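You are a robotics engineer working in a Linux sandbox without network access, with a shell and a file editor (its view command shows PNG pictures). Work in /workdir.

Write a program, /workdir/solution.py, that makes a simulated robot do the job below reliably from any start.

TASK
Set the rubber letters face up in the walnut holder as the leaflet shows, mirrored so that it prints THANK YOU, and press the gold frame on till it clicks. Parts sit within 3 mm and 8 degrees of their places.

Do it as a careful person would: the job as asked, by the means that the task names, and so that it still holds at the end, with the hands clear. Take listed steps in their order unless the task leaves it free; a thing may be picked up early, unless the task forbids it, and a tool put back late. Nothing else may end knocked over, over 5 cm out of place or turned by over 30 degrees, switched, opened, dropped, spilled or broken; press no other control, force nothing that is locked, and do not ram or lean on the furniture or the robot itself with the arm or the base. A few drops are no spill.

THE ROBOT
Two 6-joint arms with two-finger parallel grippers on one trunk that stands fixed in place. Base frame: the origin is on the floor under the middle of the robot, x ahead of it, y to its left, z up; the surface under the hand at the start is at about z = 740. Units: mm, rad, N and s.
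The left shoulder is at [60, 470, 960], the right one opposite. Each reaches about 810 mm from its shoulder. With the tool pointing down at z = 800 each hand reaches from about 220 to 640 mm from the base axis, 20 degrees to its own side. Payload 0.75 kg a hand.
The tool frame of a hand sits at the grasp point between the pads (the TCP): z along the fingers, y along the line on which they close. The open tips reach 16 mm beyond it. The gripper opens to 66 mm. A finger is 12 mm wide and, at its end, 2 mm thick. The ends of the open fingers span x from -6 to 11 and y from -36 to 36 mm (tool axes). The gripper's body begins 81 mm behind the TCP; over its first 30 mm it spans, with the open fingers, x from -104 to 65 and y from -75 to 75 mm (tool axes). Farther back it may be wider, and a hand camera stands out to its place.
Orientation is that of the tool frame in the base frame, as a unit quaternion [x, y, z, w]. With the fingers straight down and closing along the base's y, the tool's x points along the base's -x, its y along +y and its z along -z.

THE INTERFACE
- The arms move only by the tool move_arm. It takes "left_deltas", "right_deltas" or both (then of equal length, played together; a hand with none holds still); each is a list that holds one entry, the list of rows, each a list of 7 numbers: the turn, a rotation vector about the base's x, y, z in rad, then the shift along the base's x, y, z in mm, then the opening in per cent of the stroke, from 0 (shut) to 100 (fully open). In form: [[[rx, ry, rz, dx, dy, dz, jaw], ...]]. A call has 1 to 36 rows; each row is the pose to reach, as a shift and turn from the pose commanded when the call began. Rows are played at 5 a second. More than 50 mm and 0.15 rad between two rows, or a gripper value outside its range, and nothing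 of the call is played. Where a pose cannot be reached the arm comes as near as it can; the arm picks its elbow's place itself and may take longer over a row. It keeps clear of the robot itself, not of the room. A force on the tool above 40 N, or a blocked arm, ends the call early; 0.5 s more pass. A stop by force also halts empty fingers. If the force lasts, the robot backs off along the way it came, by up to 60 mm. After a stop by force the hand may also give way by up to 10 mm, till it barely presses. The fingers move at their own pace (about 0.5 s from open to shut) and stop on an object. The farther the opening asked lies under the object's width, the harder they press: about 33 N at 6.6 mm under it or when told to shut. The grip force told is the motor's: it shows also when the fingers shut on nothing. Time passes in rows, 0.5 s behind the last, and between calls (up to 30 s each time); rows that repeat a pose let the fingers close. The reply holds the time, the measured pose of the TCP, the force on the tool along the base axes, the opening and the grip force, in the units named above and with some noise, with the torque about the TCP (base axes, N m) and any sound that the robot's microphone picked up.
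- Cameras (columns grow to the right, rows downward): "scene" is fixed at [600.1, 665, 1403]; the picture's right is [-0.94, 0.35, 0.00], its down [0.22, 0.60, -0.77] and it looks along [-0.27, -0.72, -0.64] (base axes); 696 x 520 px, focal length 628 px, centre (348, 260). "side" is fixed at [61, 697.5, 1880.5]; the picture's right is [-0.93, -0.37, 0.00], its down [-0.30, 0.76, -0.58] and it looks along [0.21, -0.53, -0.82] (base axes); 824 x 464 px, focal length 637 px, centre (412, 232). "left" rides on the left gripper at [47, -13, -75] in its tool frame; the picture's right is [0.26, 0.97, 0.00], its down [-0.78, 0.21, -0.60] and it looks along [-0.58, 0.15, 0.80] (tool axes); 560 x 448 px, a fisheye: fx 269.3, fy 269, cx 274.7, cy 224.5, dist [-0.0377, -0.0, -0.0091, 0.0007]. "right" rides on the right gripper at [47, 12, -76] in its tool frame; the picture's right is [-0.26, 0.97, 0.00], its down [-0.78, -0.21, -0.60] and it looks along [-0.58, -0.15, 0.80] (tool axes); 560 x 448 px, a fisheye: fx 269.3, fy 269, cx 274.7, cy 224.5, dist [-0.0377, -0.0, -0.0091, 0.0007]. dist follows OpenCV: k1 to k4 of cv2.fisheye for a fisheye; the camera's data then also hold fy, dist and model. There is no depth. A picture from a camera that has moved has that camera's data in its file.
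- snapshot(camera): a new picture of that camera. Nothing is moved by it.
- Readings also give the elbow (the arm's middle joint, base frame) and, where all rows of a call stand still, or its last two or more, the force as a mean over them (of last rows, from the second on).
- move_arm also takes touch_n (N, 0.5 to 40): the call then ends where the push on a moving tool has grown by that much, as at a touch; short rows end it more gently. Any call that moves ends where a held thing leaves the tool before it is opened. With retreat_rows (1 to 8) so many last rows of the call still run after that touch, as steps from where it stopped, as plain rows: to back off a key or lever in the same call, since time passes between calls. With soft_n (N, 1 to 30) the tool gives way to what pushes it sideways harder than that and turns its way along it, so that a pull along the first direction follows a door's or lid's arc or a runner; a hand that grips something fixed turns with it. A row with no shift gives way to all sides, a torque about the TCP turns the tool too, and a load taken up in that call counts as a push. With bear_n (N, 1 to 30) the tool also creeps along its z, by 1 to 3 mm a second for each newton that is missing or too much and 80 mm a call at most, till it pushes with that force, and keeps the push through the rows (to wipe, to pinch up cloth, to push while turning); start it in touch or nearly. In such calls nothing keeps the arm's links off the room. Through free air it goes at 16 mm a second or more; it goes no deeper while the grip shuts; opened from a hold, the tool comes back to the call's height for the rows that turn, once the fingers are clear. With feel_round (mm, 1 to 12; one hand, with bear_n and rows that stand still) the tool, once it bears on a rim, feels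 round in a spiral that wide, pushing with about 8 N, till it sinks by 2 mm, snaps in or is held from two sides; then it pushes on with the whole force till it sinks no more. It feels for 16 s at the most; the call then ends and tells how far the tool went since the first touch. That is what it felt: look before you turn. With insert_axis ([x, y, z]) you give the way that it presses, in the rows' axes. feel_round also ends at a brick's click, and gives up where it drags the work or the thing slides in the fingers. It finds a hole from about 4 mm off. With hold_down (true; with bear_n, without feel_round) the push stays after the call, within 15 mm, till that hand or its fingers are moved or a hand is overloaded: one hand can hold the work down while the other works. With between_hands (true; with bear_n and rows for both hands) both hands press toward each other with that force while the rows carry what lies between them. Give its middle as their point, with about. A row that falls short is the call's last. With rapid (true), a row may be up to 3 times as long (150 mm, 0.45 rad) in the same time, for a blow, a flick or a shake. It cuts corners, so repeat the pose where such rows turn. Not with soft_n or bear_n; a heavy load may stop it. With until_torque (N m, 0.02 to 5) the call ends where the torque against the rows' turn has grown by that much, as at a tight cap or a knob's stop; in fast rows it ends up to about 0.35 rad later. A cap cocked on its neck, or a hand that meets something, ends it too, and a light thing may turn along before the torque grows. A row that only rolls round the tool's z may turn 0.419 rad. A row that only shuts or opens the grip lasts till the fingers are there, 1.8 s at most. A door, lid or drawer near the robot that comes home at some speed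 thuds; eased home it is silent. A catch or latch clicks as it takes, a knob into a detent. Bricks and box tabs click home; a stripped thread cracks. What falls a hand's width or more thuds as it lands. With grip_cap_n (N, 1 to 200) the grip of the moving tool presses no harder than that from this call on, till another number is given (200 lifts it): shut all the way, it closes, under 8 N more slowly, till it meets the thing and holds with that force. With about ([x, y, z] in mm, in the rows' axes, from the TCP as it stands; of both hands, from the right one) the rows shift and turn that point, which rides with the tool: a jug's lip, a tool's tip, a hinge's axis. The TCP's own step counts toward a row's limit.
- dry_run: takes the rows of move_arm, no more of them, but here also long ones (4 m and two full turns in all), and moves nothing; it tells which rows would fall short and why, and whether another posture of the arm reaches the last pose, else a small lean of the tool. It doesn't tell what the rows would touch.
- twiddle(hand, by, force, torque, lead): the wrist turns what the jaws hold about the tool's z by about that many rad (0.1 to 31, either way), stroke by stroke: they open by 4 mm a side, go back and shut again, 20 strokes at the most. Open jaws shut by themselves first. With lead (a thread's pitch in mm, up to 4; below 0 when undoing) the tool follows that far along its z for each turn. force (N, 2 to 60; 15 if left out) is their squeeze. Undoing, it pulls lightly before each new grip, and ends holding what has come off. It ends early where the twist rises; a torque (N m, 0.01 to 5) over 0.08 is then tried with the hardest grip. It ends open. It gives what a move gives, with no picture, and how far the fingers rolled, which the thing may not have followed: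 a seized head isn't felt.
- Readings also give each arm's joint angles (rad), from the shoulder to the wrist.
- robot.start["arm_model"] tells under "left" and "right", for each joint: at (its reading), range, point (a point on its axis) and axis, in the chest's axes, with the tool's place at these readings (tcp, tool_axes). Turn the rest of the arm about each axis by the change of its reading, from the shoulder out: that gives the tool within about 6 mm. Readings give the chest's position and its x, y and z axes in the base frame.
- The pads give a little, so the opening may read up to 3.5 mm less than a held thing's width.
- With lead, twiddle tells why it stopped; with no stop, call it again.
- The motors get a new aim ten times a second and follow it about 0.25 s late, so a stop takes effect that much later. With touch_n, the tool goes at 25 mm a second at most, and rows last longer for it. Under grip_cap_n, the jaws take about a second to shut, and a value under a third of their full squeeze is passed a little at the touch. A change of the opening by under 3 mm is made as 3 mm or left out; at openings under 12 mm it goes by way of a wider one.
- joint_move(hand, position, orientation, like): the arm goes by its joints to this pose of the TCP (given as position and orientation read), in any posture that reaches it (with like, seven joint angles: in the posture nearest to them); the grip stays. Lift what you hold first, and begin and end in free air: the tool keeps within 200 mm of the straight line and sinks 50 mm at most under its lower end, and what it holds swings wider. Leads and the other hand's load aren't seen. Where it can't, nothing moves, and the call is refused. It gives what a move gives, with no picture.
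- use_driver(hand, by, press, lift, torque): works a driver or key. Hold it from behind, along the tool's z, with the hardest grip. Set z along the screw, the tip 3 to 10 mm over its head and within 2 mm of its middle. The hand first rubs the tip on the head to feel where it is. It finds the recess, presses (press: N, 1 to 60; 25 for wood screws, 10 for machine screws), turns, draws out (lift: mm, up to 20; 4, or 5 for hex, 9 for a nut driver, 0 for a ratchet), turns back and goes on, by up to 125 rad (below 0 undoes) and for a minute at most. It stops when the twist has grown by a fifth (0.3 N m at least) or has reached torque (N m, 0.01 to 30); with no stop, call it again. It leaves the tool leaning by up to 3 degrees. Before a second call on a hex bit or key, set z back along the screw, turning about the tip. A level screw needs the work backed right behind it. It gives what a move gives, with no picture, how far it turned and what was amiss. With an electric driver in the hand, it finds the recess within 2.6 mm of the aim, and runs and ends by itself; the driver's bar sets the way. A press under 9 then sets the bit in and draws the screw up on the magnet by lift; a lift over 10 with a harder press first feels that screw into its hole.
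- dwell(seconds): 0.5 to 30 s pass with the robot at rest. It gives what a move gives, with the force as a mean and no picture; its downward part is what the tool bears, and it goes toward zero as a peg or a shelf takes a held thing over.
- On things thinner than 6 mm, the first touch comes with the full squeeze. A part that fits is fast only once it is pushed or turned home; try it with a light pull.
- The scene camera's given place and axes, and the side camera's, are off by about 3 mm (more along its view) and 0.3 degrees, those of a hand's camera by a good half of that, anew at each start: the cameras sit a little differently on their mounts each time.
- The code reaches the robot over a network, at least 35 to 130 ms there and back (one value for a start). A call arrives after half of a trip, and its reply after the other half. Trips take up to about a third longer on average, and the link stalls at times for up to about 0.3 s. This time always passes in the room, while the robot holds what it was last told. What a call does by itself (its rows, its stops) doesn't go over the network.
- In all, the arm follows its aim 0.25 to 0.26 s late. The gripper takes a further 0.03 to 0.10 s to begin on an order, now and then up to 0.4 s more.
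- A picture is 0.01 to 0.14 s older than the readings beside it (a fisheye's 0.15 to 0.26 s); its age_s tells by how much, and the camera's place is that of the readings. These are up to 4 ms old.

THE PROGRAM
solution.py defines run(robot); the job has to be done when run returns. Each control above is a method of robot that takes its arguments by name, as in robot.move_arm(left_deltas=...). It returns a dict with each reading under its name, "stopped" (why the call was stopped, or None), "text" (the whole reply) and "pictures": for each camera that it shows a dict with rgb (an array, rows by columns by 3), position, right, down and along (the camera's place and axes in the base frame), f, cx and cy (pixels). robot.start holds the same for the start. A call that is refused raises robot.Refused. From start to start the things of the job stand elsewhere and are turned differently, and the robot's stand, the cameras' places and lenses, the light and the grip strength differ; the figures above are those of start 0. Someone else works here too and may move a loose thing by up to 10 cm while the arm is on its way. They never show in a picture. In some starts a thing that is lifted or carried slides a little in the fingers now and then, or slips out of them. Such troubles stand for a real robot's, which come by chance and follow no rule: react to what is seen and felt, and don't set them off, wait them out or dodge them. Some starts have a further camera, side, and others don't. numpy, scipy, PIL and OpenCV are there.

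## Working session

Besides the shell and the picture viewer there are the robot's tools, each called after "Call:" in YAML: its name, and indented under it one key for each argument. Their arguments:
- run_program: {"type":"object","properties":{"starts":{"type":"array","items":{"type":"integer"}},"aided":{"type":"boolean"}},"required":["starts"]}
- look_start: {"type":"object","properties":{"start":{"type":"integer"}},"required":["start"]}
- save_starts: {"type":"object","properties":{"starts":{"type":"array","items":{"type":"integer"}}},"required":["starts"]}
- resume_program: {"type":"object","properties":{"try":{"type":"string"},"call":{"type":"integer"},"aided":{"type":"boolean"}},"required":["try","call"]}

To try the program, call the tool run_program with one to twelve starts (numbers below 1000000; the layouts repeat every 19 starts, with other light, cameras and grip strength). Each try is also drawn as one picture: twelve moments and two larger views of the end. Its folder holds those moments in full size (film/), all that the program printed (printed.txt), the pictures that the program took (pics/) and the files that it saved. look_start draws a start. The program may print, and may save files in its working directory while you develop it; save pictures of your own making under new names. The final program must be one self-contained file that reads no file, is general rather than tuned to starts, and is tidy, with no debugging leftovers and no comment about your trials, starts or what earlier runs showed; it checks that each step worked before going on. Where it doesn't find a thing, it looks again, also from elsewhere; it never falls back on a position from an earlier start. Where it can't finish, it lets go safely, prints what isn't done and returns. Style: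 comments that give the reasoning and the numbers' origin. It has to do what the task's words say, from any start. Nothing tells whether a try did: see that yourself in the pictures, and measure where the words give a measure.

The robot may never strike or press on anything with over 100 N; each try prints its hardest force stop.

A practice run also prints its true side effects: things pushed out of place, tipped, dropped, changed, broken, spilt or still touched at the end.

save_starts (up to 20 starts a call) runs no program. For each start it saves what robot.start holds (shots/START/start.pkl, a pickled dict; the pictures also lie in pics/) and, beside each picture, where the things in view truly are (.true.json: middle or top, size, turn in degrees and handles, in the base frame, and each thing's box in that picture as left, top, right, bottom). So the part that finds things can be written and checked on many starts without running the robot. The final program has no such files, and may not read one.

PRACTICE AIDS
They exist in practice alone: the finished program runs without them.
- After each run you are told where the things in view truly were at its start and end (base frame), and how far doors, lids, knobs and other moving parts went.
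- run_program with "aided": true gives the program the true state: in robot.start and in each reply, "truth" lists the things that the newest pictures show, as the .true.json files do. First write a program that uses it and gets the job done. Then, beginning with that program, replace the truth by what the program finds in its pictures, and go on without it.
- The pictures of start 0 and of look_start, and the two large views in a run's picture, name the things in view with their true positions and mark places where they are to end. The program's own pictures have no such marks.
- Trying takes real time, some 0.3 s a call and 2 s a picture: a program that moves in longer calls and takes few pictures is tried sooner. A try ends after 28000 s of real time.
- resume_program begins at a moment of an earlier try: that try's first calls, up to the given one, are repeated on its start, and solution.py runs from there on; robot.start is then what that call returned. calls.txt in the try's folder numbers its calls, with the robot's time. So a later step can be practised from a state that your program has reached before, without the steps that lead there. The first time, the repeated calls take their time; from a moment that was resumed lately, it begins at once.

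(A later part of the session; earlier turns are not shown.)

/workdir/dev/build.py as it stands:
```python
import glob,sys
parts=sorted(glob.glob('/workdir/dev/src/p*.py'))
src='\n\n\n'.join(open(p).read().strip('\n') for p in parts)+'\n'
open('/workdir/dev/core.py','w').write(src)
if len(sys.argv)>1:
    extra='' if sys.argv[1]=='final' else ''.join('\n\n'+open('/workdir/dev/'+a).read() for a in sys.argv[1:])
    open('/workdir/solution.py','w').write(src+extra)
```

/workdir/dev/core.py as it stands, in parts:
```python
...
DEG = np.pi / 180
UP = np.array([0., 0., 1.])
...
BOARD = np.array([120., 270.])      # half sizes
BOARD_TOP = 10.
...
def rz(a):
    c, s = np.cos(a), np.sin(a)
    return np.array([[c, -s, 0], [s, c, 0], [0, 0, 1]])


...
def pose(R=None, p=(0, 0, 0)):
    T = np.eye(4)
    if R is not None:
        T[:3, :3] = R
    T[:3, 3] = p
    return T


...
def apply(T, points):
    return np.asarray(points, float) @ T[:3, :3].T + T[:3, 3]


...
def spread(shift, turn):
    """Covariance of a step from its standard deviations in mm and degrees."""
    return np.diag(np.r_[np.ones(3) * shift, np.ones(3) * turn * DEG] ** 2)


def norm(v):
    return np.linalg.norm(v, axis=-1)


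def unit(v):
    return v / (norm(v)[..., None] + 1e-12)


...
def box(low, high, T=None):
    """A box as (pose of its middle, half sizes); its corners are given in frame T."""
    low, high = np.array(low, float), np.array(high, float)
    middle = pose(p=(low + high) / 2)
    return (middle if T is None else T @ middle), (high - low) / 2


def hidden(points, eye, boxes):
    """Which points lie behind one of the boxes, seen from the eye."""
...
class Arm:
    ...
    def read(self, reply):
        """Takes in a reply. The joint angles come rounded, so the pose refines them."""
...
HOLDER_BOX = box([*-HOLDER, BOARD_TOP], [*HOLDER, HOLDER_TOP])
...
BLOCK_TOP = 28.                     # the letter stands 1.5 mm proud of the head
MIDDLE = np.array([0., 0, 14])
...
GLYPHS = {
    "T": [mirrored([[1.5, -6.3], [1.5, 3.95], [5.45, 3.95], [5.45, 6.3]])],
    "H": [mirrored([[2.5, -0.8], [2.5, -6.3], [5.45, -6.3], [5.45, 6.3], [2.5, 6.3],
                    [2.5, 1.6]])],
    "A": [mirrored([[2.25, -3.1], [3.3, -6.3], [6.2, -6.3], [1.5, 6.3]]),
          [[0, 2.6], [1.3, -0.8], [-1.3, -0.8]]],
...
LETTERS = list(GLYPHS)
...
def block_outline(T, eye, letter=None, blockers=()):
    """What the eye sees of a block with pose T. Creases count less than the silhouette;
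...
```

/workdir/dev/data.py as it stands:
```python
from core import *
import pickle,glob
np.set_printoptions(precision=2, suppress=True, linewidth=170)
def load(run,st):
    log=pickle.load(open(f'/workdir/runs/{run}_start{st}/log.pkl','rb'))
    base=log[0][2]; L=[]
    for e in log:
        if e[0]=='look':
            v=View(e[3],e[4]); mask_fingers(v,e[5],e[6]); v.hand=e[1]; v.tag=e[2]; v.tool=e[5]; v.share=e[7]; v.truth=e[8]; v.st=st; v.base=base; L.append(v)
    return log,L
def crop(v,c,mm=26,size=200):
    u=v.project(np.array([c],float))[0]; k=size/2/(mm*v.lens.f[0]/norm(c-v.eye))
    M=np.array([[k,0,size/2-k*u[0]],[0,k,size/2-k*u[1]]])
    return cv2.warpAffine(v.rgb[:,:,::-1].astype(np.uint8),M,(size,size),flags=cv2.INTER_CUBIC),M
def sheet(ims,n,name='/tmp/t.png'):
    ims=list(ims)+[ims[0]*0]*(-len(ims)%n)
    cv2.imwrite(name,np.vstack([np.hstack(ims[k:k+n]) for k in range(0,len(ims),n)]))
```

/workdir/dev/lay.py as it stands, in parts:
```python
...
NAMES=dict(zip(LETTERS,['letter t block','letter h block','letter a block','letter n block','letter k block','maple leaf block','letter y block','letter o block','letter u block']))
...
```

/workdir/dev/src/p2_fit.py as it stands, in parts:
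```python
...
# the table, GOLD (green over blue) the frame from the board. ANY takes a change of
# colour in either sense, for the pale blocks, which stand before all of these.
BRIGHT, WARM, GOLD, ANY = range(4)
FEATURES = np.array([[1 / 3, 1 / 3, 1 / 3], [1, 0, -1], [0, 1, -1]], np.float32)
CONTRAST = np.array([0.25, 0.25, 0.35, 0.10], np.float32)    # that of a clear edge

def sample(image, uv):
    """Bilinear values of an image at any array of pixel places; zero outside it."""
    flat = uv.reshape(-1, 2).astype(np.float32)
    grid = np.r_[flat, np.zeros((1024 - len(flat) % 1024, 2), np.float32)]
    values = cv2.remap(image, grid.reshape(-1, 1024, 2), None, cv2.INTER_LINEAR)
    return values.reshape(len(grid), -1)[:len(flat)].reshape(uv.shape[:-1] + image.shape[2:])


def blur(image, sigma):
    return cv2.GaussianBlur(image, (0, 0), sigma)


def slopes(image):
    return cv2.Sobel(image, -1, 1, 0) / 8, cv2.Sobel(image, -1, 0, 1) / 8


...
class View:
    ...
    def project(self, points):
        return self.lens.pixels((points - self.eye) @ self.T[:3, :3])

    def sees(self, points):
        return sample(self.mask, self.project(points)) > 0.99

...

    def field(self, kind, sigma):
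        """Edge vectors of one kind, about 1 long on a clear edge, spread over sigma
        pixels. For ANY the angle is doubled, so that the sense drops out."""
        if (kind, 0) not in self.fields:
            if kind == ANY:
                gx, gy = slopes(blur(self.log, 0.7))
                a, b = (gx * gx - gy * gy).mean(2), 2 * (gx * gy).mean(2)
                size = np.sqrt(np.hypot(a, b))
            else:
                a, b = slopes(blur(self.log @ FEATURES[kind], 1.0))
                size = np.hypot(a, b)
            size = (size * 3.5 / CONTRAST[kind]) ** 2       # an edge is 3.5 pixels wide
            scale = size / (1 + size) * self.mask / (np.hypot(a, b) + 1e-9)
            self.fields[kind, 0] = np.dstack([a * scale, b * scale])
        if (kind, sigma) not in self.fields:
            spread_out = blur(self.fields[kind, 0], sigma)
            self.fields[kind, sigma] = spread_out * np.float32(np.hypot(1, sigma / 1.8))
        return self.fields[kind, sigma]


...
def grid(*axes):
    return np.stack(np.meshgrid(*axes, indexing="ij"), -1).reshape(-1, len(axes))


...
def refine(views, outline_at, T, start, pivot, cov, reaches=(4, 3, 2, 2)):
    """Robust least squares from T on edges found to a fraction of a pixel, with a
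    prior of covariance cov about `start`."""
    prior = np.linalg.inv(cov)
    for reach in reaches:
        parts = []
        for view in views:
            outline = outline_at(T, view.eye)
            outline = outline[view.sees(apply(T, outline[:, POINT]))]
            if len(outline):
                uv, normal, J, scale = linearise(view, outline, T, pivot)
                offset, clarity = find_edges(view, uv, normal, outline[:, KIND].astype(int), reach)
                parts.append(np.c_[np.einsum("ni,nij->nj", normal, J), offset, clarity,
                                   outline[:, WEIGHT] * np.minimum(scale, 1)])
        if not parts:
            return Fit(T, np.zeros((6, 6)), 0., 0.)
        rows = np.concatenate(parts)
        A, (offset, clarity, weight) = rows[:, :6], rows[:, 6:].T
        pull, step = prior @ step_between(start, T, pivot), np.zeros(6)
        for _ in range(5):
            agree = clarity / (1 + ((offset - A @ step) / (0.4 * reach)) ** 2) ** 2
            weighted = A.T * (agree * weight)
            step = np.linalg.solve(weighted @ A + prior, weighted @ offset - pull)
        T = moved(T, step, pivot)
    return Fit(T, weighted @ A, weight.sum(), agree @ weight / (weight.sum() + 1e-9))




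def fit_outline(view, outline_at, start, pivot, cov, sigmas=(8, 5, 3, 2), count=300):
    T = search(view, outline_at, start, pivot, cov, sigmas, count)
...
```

View /tmp/t.png

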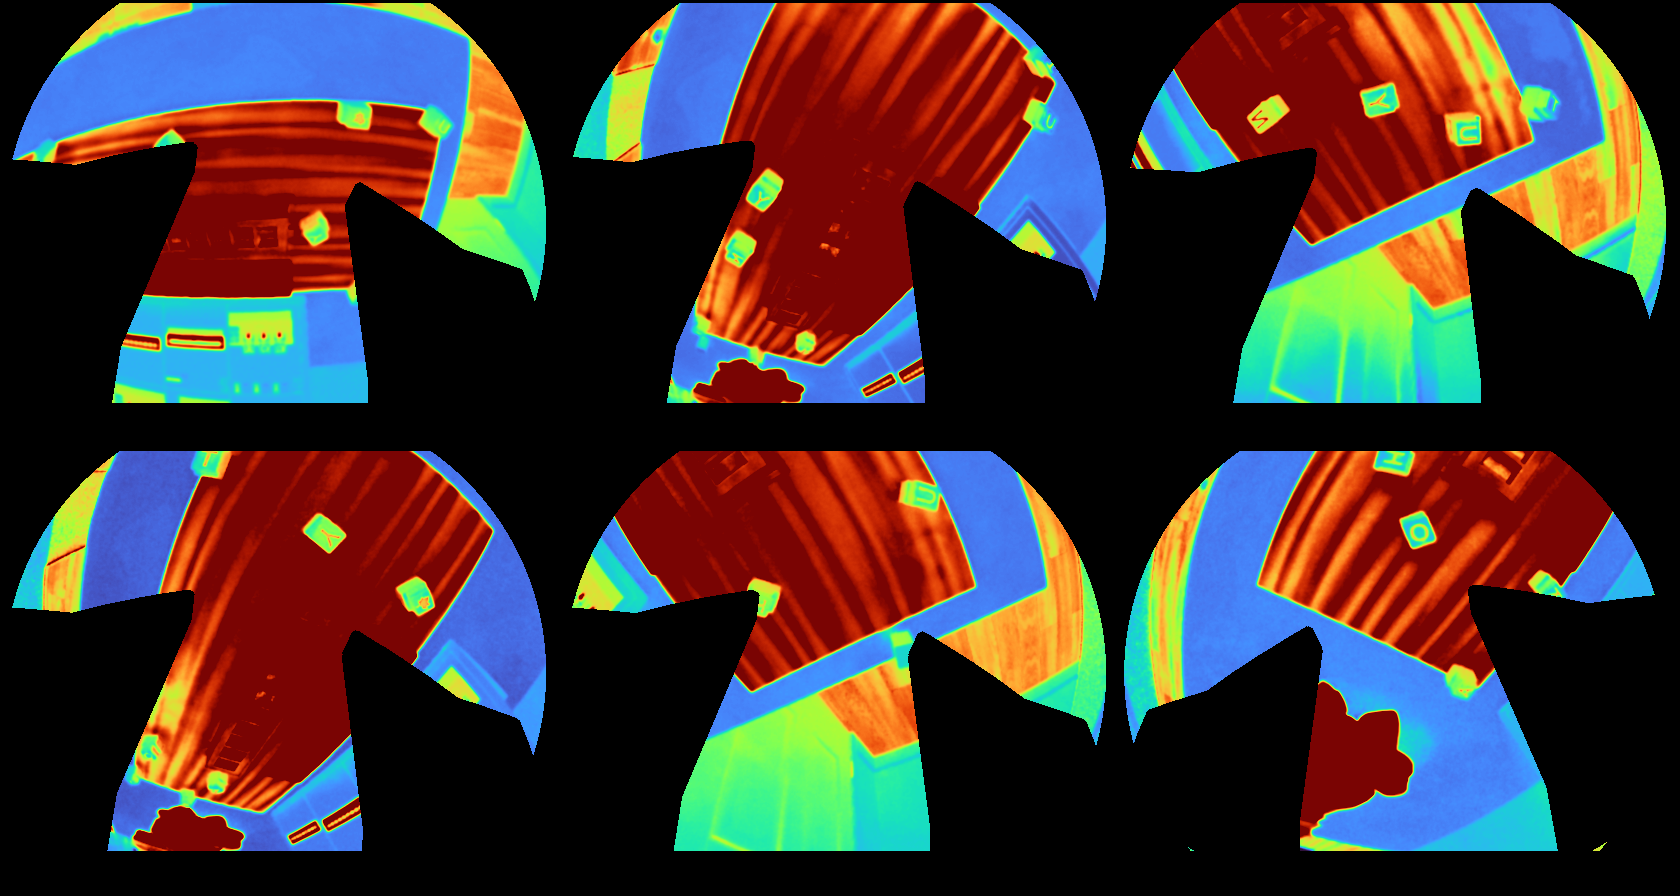

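```bash
cd /workdir/dev; python3 - <<'E'
import re
p='src/p2_fit.py'; s=open(p).read()
s=s.replace('''# colour in either sense, for the pale blocks, which stand before all of these.
BRIGHT, WARM, GOLD, ANY = range(4)''','''# colour in either sense, for the pale blocks, which stand before all of these, and
# PALE the border of what has their colour: coarser, but not misled by grain or shadow.
BRIGHT, WARM, GOLD, ANY, PALE = range(5)''')
s=s.replace('CONTRAST = np.array([0.25, 0.25, 0.35, 0.10], np.float32)    # that of a clear edge','CONTRAST = np.array([0.25, 0.25, 0.35, 0.10, 0.4], np.float32)    # that of a clear edge')
s=s.replace('''            else:
                a, b = slopes(blur(self.log @ FEATURES[kind], 1.0))
''','''            else:
                a, b = slopes(blur(-self.pale if kind == PALE else self.log @ FEATURES[kind], 1.0))
''')
s=s.replace('''    def field(self, kind, sigma):''','''    @functools.cached_property
    def pale(self):
        """How much each pixel has a block's colour. In red over blue, the blocks lie 0.2
        to 0.6 of the way from table to board; a glaring one outshines the table."""
        log = blur(self.log, 0.8)
        colour = np.dstack([log @ FEATURES[WARM], log @ FEATURES[BRIGHT]])
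        points = grid(np.arange(-170, 140, 8.), np.arange(-310, 295, 8.), [BOARD_TOP / 2])
        points = points[self.sees(points)]
        beyond = (np.abs(points[:, :2]) - BOARD).max(1)
        values = sample(colour, self.project(points))
        board, table = (values[beyond * side > 6] for side in (-1, 1))
        apart = np.array([0.58, -0.2])      # board less table, for when one is out of view
        board = np.median(board if len(board) > 12 else np.r_[board, table + apart], 0)
        table = np.median(table, 0) if len(table) > 12 else board - apart
        way = (colour[..., 0] - table[0]) / max(board[0] - table[0], 0.2)
        no_table = np.maximum(ramp(way, 0.09, 0.19), ramp(colour[..., 1] - table[1], 0.1, 0.2))
        return np.float32(no_table * ramp(way, 0.76, 0.6))

    def field(self, kind, sigma):''')
s=s.replace('''def slopes(image):''','''def ramp(values, zero, one):
    return np.clip((values - zero) / (one - zero), 0, 1)


def slopes(image):''')
s=s.replace('''(weight.sum() + 1e-9))




def fit_outline''','''(weight.sum() + 1e-9))


def fit_outline''')
open(p,'w').write(s)
E
cat > src/p7_find.py <<'E'
# ---------------------------------------------------------------- finding blocks

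def ground_at(points, grounds):
    """The height of the table, or of the highest of the boxes, under each point."""
    height = np.zeros(points.shape[:-1])
    for T, half in grounds:
        over = (np.abs((points[..., :2] - T[:2, 3]) @ T[:2, :2]) < half[:2]).all(-1)
        height = np.where(over, np.maximum(height, T[2, 3] + half[2]), height)
    return height


def sharpness(view, points):
    """Pixels per mm at the points."""
    return view.lens.f[0] / norm(points - view.eye)


def pale_spots(views, grounds, blockers):
    """Places 11 mm above the ground that have a block's colour from all sides, while
    their surroundings have not, with that contrast; the clearest first."""
    xs, ys = np.arange(-250, 220, 3.), np.arange(-390, 350, 3.)
    points = grid(xs, ys, [0.])
    points[:, 2] = ground_at(points, grounds) + 11
    total, weight = np.zeros((2, len(points)))
    for view in views:
        seen = view.sees(points) & ~hidden(points, view.eye, blockers)
        trust = seen * np.minimum(sharpness(view, points), 1.5) ** 2
        total += trust * np.log(0.15 + 0.85 * sample(blur(view.pale, 1.5), view.project(points)))
        weight += trust
    pale = np.float32(np.exp((total - 0.5) / (weight + 0.25))).reshape(len(xs), len(ys))
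    contrast = (blur(pale, 1.7) - blur(pale, 6)).ravel()
    spots = []
    while contrast.max() > 0.16 and len(spots) < 24:
        spots.append((points[contrast.argmax()], contrast.max()))
        contrast[norm(points[:, :2] - spots[-1][0][:2]) < 19] = 0
    return spots


def best_views(views, point, blockers, count):
    """The sharpest of the views that show the whole of a block at this point."""
    round_it = point + grid([-9, 9], [-9, 9], [-4, 12])
    views = [view for view in views if view.sees(round_it).all()
             and not hidden(round_it[1::2], view.eye, blockers).any()]
    return sorted(views, key=lambda view: -sharpness(view, point))[:count]


@functools.lru_cache(None)
def glyph_picture(letter):
    """The middle 17 mm of a face at 2 pixels per mm, x down and y across."""
    fine = np.full((136, 136), 255, np.uint8)
    cv2.fillPoly(fine, [np.int32(np.round((np.array(polygon)[:, ::-1] + 8.5) * 128 - 8))
                        for polygon in GLYPHS[letter]], 0, shift=4)
    return blur(np.float32(cv2.resize(fine, (34, 34), interpolation=cv2.INTER_AREA)), 1.3)


def read_face(views, T, yaws, slack):
    """Which letter lies on top of a block near pose T, within `slack` mm and turned by
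    one of the yaws: the correlation with the pictures, the letter and its pose."""
    steps = np.arange(-8.25 - slack, 8.3 + slack, 0.5)
    face = grid(steps, steps, [BLOCK_TOP - 0.5]).reshape(len(steps), len(steps), 3)
    top = apply(T, BLOCK_TOP * UP)
    trust = np.array([(sharpness(view, top) * unit(view.eye - top) @ T[:3, 2]) ** 2
                      for view in views])
    best = (0., None, T)
    for yaw in yaws:
        turned = T @ pose(rz(yaw))
        patches = [sample(view.rgb, view.project(apply(turned, face))).mean(-1) for view in views]
        for letter in LETTERS:
            match = sum(w * cv2.matchTemplate(patch, glyph_picture(letter), cv2.TM_CCOEFF_NORMED)
                        for w, patch in zip(trust / trust.sum(), patches))
            if match.max() > best[0]:
                shift = np.array(np.unravel_index(match.argmax(), match.shape)) / 2 - slack
                best = (match.max(), letter, turned @ pose(p=[*shift, 0]))
    return best


def fit_block(views, T, letter, blockers, cov, reaches=(4, 3, 2, 2)):
    return refine(views, lambda T, eye: block_outline(T, eye, letter, blockers),
                  T, T, apply(T, MIDDLE), cov, reaches)


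def levels(point, grounds):
    """The heights on which a block near this point may rest."""
    return np.unique(ground_at(point + grid([-8, 8], [-8, 8], [0]), grounds))


def find_upright(views, point, grounds, blockers):
    """The letter that stands face up near the point and its pose, if one does."""
    match, letter, T = max((read_face(views, pose(p=[*point[:2], z]), np.arange(36) * 10 * DEG, 7)
                            for z in levels(point, grounds)), key=lambda found: found[0])
    if match < 0.7:
        return match, None, None
    # The foot tells the quarter turns of an O apart, the bar's height the ways of an H.
    turns = {"O": (0, 90), "H": (0, 180)}.get(letter, (0,))
    fit = max((fit_block(views, T @ pose(rz(turn * DEG)), letter, blockers,
                         spread([2, 2, 1], [1, 1, 6])) for turn in turns), key=lambda f: f.share)
    return match, letter, fit
E
python3 build.py
cat > c1.py <<'E'
from data import *
from lay import NAMES
import time
G=[box([*-BOARD,0],[*BOARD,10]),HOLDER_BOX,box([60,-115,10],[110,115,24])]
for st in (12,6,2,15,4,9):
    log,L=load('006',st); V=[v for v in L if v.tag=='survey' and v.share>.45]
    tr=V[-1].truth; C={l:apply(V[0].base,tr[n]['centre']) for l,n in NAMES.items()}
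    t=time.time(); S=pale_spots(V,G,G[1:]); print(st,len(V),'time %.1f'%(time.time()-t))
    for p,c in S:
        l=min(C,key=lambda l:norm(C[l][:2]-p[:2])); d=norm(C[l][:2]-p[:2]); W=best_views(V,p,G[1:],3); t=time.time()
        s=f'  {p} {c:.2f} '+(f'{l} d={d:.0f} t{tr[NAMES[l]]["tilt"]}' if d<20 else '-----')+f' n{len(W)}'
        if W:
            m,letter,f=find_upright(W,p,G,G[1:]); s+=f' | {m:.2f} {letter}'
            if f: s+=f' {f.share:.2f} {(apply(f.T,MIDDLE)-C[letter]).round(1)} {(np.arctan2(f.T[1,0],f.T[0,0])/DEG-tr[NAMES[letter]]["yaw"]+90)%360-90:.0f}'
        print(s,'%.1f'%(time.time()-t))
E
python3 c1.py
```

```text
12 10 time 0.2
  [  5. 141.  21.] 0.53 Y d=2 t0 n3 | 0.95 Y 0.72 [0.1 0.3 0.3] -0 0.3
  [  32. -189.   21.] 0.51 O d=2 t0 n3 | 0.94 O 0.59 [ 0.1 -0.5  0.8] 1 0.3
  [ -19. -195.   21.] 0.50 A d=1 t0 n3 | 0.95 A 0.68 [-0.2 -0.4  0.6] -1 0.3
  [-115. -159.   21.] 0.49 K d=1 t0 n3 | 0.96 K 0.74 [-0.2 -0.3  0.8] 0 0.6
  [-112.  171.   21.] 0.49 leaf d=1 t0 n3 | 0.97 leaf 0.66 [-0.5  0.5  0.6] -1 0.6
  [-91.   9.  21.] 0.46 N d=1 t0 n3 | 0.88 N 0.63 [-0.   0.1  1.1] -0 0.3
  [ -16. -246.   21.] 0.43 H d=1 t0 n3 | 0.93 H 0.55 [-0.3 -0.8  0.8] -1 0.3
  [-112.  252.   21.] 0.40 U d=0 t0 n3 | 0.90 U 0.57 [-0.3  0.5  1.4] -0 0.6
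  [110. 204.  21.] 0.34 T d=5 t0 n3 | 0.92 T 0.64 [0.8 0.8 0.4] 0 0.3
  [-220.  219.   11.] 0.30 ----- n0 0.0
  [-214. -198.   11.] 0.27 ----- n0 0.0
  [-217.  105.   11.] 0.26 ----- n2 | 0.42 None 0.2
  [ -13. -267.   21.] 0.24 ----- n3 | 0.34 None 0.6
  [-220.  240.   11.] 0.23 ----- n1 | 0.29 None 0.1
  [ 155. -270.   11.] 0.22 ----- n2 | 0.37 None 0.2
  [-121.  309.   11.] 0.22 ----- n3 | 0.31 None 0.3
  [-220.  -39.   11.] 0.21 ----- n3 | 0.37 None 0.3
  [-220.  261.   11.] 0.21 ----- n1 | 0.61 None 0.1
  [ 149. -129.   11.] 0.21 ----- n3 | 0.26 None 0.3
  [-73. -39.  21.] 0.21 ----- n3 | 0.46 None 0.3
  [-199.  309.   11.] 0.20 ----- n1 | 0.49 None 0.1
  [-220.  -18.   11.] 0.19 ----- n3 | 0.43 None 0.3
  [ 98. 309.  11.] 0.19 ----- n3 | 0.53 None 0.3
  [-214.  198.   11.] 0.19 ----- n0 0.0
6 10 time 0.2
  [  47. -168.   21.] 0.50 A d=2 t0 n3 | 0.95 A 0.68 [ 0.2 -0.5  0.8] 0 0.3
  [-70.  51.  21.] 0.49 Y d=5 t0 n3 | 0.95 Y 0.69 [-0.5 -0.4 -0.1] 0 0.3
  [-106. -225.   21.] 0.43 H d=2 t0 n3 | 0.94 H 0.64 [-0.1 -0.5  1. ] -1 0.3
  [-100. -312.   11.] 0.42 K d=4 t180 n3 | 0.31 None 0.3
  [-79. -27.  21.] 0.42 N d=5 t0 n3 | 0.87 N 0.66 [ 0.  -0.2  1. ] 0 0.3
  [ -10. -264.   21.] 0.40 O d=6 t0 n3 | 0.94 O 0.64 [-0.2 -0.9  0.9] -1 0.6
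  [107. 219.  21.] 0.38 U d=4 t0 n3 | 0.93 U 0.66 [1.  1.4 0.3] -1 0.3
  [ 80. 261.  21.] 0.36 T d=5 t0 n3 | 0.95 T 0.65 [0.5 1.4 0.4] 1 0.3
  [   2. -282.   11.] 0.35 O d=17 t0 n3 | 0.58 None 0.3
  [-103. -333.   11.] 0.34 K d=17 t180 n2 | 0.39 None 0.2
  [-91. 261.  21.] 0.34 leaf d=4 t0 n3 | 0.98 leaf 0.62 [-0.4  0.7  0.6] -0 0.3
  [122. 231.  11.] 0.31 U d=15 t0 n3 | 0.79 U 0.37 [11.2  5.  -9.7] -0 0.6
  [-217.  216.   11.] 0.29 ----- n0 0.0
  [-217.  -90.   11.] 0.27 ----- n2 | 0.34 None 0.2
  [-214. -198.   11.] 0.24 ----- n0 0.0
  [ 92. 276.  11.] 0.24 T d=14 t0 n3 | 0.57 None 0.6
  [-220.  237.   11.] 0.24 ----- n1 | 0.35 None 0.1
  [  62. -180.   21.] 0.22 A d=17 t0 n3 | 0.44 None 0.3
  [ -82. -117.   21.] 0.21 ----- n3 | 0.36 None 0.3
  [-220.  258.   11.] 0.21 ----- n1 | 0.56 None 0.1
  [-118.  309.   11.] 0.21 ----- n3 | 0.42 None 0.3
  [182. 141.  11.] 0.19 ----- n3 | 0.39 None 0.3
  [-199.  309.   11.] 0.19 ----- n1 | 0.41 None 0.1
  [-217.  -42.   11.] 0.18 ----- n3 | 0.22 None 0.3
2 10 time 0.2
  [  29. -168.   21.] 0.51 K d=4 t0 n3 | 0.92 K 0.66 [ 0.3 -0.4  0.3] -0 0.3
  [-91. -93.  21.] 0.46 leaf d=2 t0 n2 | 0.98 leaf 0.66 [-0.2 -0.1  0.5] 1 0.2
  [  47. -228.   21.] 0.45 H d=0 t0 n3 | 0.92 H 0.73 [ 0.3 -0.6  0.9] -0 0.3
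  [-64. 228.  21.] 0.45 U d=1 t0 n3 | 0.95 U 0.66 [-0.3  0.6  0.7] -0 0.3
  [-142. -165.   11.] 0.45 O d=3 t90 n3 | 0.39 None 0.3
  [ 53. 141.  21.] 0.45 N d=5 t0 n3 | 0.96 N 0.77 [0.5 0.5 0.3] -1 0.3
  [   5. -246.   21.] 0.42 A d=3 t0 n3 | 0.92 A 0.63 [ 0.  -1.1  0.2] -0 0.3
  [-133.  237.   11.] 0.40 T d=1 t28 n2 | 0.71 T 0.29 [-7.1  2.5 -5. ] 15 0.2
  [-73. -27.  21.] 0.36 ----- n3 | 0.59 None 0.3
  [-19. 183.  21.] 0.35 ----- n3 | 0.93 Y 0.67 [49.8  0.5  0.3] 2 0.3
  [  14. -264.   21.] 0.31 A d=17 t0 n3 | 0.45 None 0.6
  [-217.  210.   11.] 0.29 ----- n0 0.0
  [-118.  309.   11.] 0.27 ----- n3 | 0.41 None 0.3
  [-217.  129.   11.] 0.24 ----- n2 | 0.50 None 0.2
  [-211. -198.   11.] 0.24 ----- n0 0.0
  [-220.  231.   11.] 0.23 ----- n1 | 0.39 None 0.1
  [-220.  -15.   11.] 0.22 ----- n3 | 0.40 None 0.3
  [155.   6.  11.] 0.22 ----- n3 | 0.33 None 0.3
  [ 74. 141.  21.] 0.20 N d=16 t0 n3 | 0.34 None 0.3
  [152. -15.  11.] 0.20 ----- n3 | 0.34 None 0.3
  [-220.  258.   11.] 0.20 ----- n1 | 0.62 None 0.1
  [-67. 306.  11.] 0.19 ----- n3 | 0.40 None 0.3
  [101. 309.  11.] 0.19 ----- n3 | 0.54 None 0.3
  [155.  27.  11.] 0.18 ----- n3 | 0.64 None 0.3
15 10 time 0.2
  [-28. 198.  21.] 0.51 T d=1 t0 n3 | 0.97 T 0.76 [-0.2  0.6  0.2] -1 0.3
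  [ -61. -129.   21.] 0.49 H d=1 t0 n3 | 0.94 H 0.68 [-0.4 -0.4  0.4] -0 0.3
  [ -19. -168.   21.] 0.49 O d=0 t0 n3 | 0.97 O 0.66 [-0.3 -0.5  0.2] -0 0.3
  [-112.   96.   21.] 0.45 N d=4 t0 n3 | 0.95 N 0.63 [-0.3  0.3  0.5] -0 0.6
  [  92. -144.   21.] 0.44 K d=6 t0 n3 | 0.91 K 0.67 [ 0.7 -0.5  0.7] 0 0.3
  [-106.  138.   21.] 0.43 U d=1 t0 n2 | 0.94 U 0.75 [-0.2  0.5  0.4] 0 0.2
  [-109.  -72.   21.] 0.41 leaf d=6 t0 n3 | 0.97 leaf 0.66 [-0.3 -0.   0.4] -0 0.3
  [-58. 147.  21.] 0.38 ----- n3 | 0.94 Y 0.78 [-6.2 86.4  0.7] 6 0.3
  [  83. -264.   21.] 0.33 A d=6 t0 n3 | 0.93 A 0.64 [ 0.3 -0.9  0.7] -1 0.6
  [ 104. -282.   11.] 0.30 ----- n3 | 0.38 None 0.3
  [-217.  216.   11.] 0.29 ----- n0 0.0
  [-217. -207.   11.] 0.28 ----- n0 0.0
  [-214. -159.   11.] 0.28 ----- n0 0.0
  [ 113. -147.   21.] 0.28 K d=15 t0 n3 | 0.63 None 0.6
  [-220.  -81.   11.] 0.27 ----- n2 | 0.36 None 0.2
  [-118.  309.   11.] 0.24 ----- n3 | 0.42 None 0.3
  [-220.  237.   11.] 0.23 ----- n1 | 0.35 None 0.1
  [-223. -228.   11.] 0.23 ----- n0 0.0
  [-217. -129.   11.] 0.22 ----- n2 | 0.46 None 0.2
  [-220.  258.   11.] 0.21 ----- n1 | 0.51 None 0.1
  [-196.  309.   11.] 0.20 ----- n1 | 0.37 None 0.1
  [218. 117.  11.] 0.20 ----- n3 | 0.32 None 0.3
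  [101. 309.  11.] 0.19 ----- n3 | 0.42 None 0.3
  [-211.  195.   11.] 0.18 ----- n0 0.0
4 10 time 0.2
  [-22. 165.  21.] 0.51 Y d=3 t0 n3 | 0.94 Y 0.71 [-0.2  0.4  0.1] 0 0.3
  [ 68. 159.  21.] 0.45 leaf d=2 t0 n3 | 0.96 leaf 0.68 [0.6 0.4 0.4] -0 0.3
  [-112.  177.   21.] 0.41 T d=5 t0 n3 | 0.89 T 0.73 [-0.5  0.3  0.4] 0 0.6
  [   8. -165.   21.] 0.38 A d=2 t0 n3 | 0.93 A 0.67 [-0.1 -0.4  0.4] -0 0.3
  [-22. 264.  21.] 0.36 U d=4 t0 n3 | 0.94 U 0.72 [-0.1  0.9  0.6] 1 0.6
  [ -22. -249.   21.] 0.35 K d=5 t0 n3 | 0.95 K 0.62 [-0.5 -0.9  0.4] -0 0.3
  [ -91. -135.   21.] 0.33 O d=2 t0 n3 | 0.94 O 0.62 [-0.1 -0.3  0.6] 180 0.3
  [-79. -51.  21.] 0.33 ----- n3 | 0.34 None 0.3
  [-115. -234.   21.] 0.31 H d=6 t0 n3 | 0.92 H 0.65 [-0.2 -0.4  0.8] 1 0.6
  [-217. -210.   11.] 0.30 ----- n0 0.0
  [-220.  213.   11.] 0.29 ----- n0 0.0
  [-217. -156.   11.] 0.29 ----- n1 | 0.72 leaf 0.09 [-285.5 -312.4   -9.8] -60 0.1
  [ -16. -270.   11.] 0.28 K d=17 t0 n3 | 0.47 None 0.6
  [-217.  102.   11.] 0.26 ----- n2 | 0.37 None 0.2
  [-109.  282.   11.] 0.26 N d=15 t90 n3 | 0.38 None 0.3
  [-13. 282.  11.] 0.24 U d=16 t0 n3 | 0.35 None 0.3
  [-226. -228.   11.] 0.24 ----- n0 0.0
  [-220.  234.   11.] 0.24 ----- n1 | 0.33 None 0.1
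  [-214. -135.   11.] 0.22 ----- n2 | 0.53 None 0.2
  [-220.  -21.   11.] 0.22 ----- n3 | 0.44 None 0.3
  [-220.  261.   11.] 0.21 ----- n1 | 0.63 None 0.1
  [-217.  -99.   11.] 0.19 ----- n2 | 0.36 None 0.2
  [ 98. 309.  11.] 0.19 ----- n3 | 0.45 None 0.3
  [-202.  309.   11.] 0.19 ----- n1 | 0.60 None 0.1
9 10 time 0.2
  [   8. -210.   21.] 0.51 H d=1 t0 n3 | 0.96 H 0.67 [-0.1 -0.6  0.7] -0 0.3
  [ 41. 192.  21.] 0.50 T d=1 t0 n3 | 0.95 T 0.67 [0.3 0.9 0. ] 1 0.3
  [ -94. -138.   21.] 0.50 K d=1 t0 n3 | 0.95 K 0.71 [-0.3 -0.5  0.6] -1 0.3
  [-100.  177.   21.] 0.49 U d=1 t0 n3 | 0.95 U 0.74 [-0.5  0.4  0.3] 0 0.3
  [-85.  33.  21.] 0.48 Y d=2 t0 n3 | 0.89 Y 0.59 [ 0.  -0.1  1. ] 0 0.3
  [-76. -60.  21.] 0.47 leaf d=4 t0 n3 | 0.97 leaf 0.64 [-0.1  0.   0.4] -1 0.3
  [-115. -207.   21.] 0.46 A d=1 t0 n2 | 0.93 A 0.65 [-0.2 -0.5  0.5] 0 0.4
  [ 104. -204.   21.] 0.40 O d=2 t0 n3 | 0.90 O 0.61 [ 1.2 -0.7  0.6] -2 0.3
  [-220.  219.   11.] 0.31 ----- n0 0.0
  [-214. -198.   11.] 0.31 ----- n0 0.0
  [-37. 288.  11.] 0.29 N d=10 t90 n3 | 0.29 None 0.3
  [ 119. -216.   21.] 0.28 O d=18 t0 n3 | 0.77 O 0.24 [10.9 -2.6 -9.7] -37 0.6
  [-223.  240.   11.] 0.26 ----- n1 | 0.37 None 0.1
  [-217.  105.   11.] 0.24 ----- n2 | 0.43 None 0.2
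  [-121.  309.   11.] 0.24 ----- n3 | 0.25 None 0.3
  [-223.  261.   11.] 0.23 ----- n1 | 0.62 None 0.1
  [155. 114.  11.] 0.21 ----- n3 | 0.45 None 0.3
  [-220.  -42.   11.] 0.20 ----- n3 | 0.36 None 0.3
  [-220.  -21.   11.] 0.20 ----- n3 | 0.44 None 0.3
  [101. 309.  11.] 0.19 ----- n3 | 0.46 None 0.3
  [-31. 309.  11.] 0.19 N d=12 t90 n3 | 0.37 None 0.3
  [-28. 270.  11.] 0.19 ----- n3 | 0.40 None 0.6
  [-202.  309.   11.] 0.19 ----- n1 | 0.59 None 0.1
  [-214.  198.   11.] 0.18 ----- n0 0.0
```

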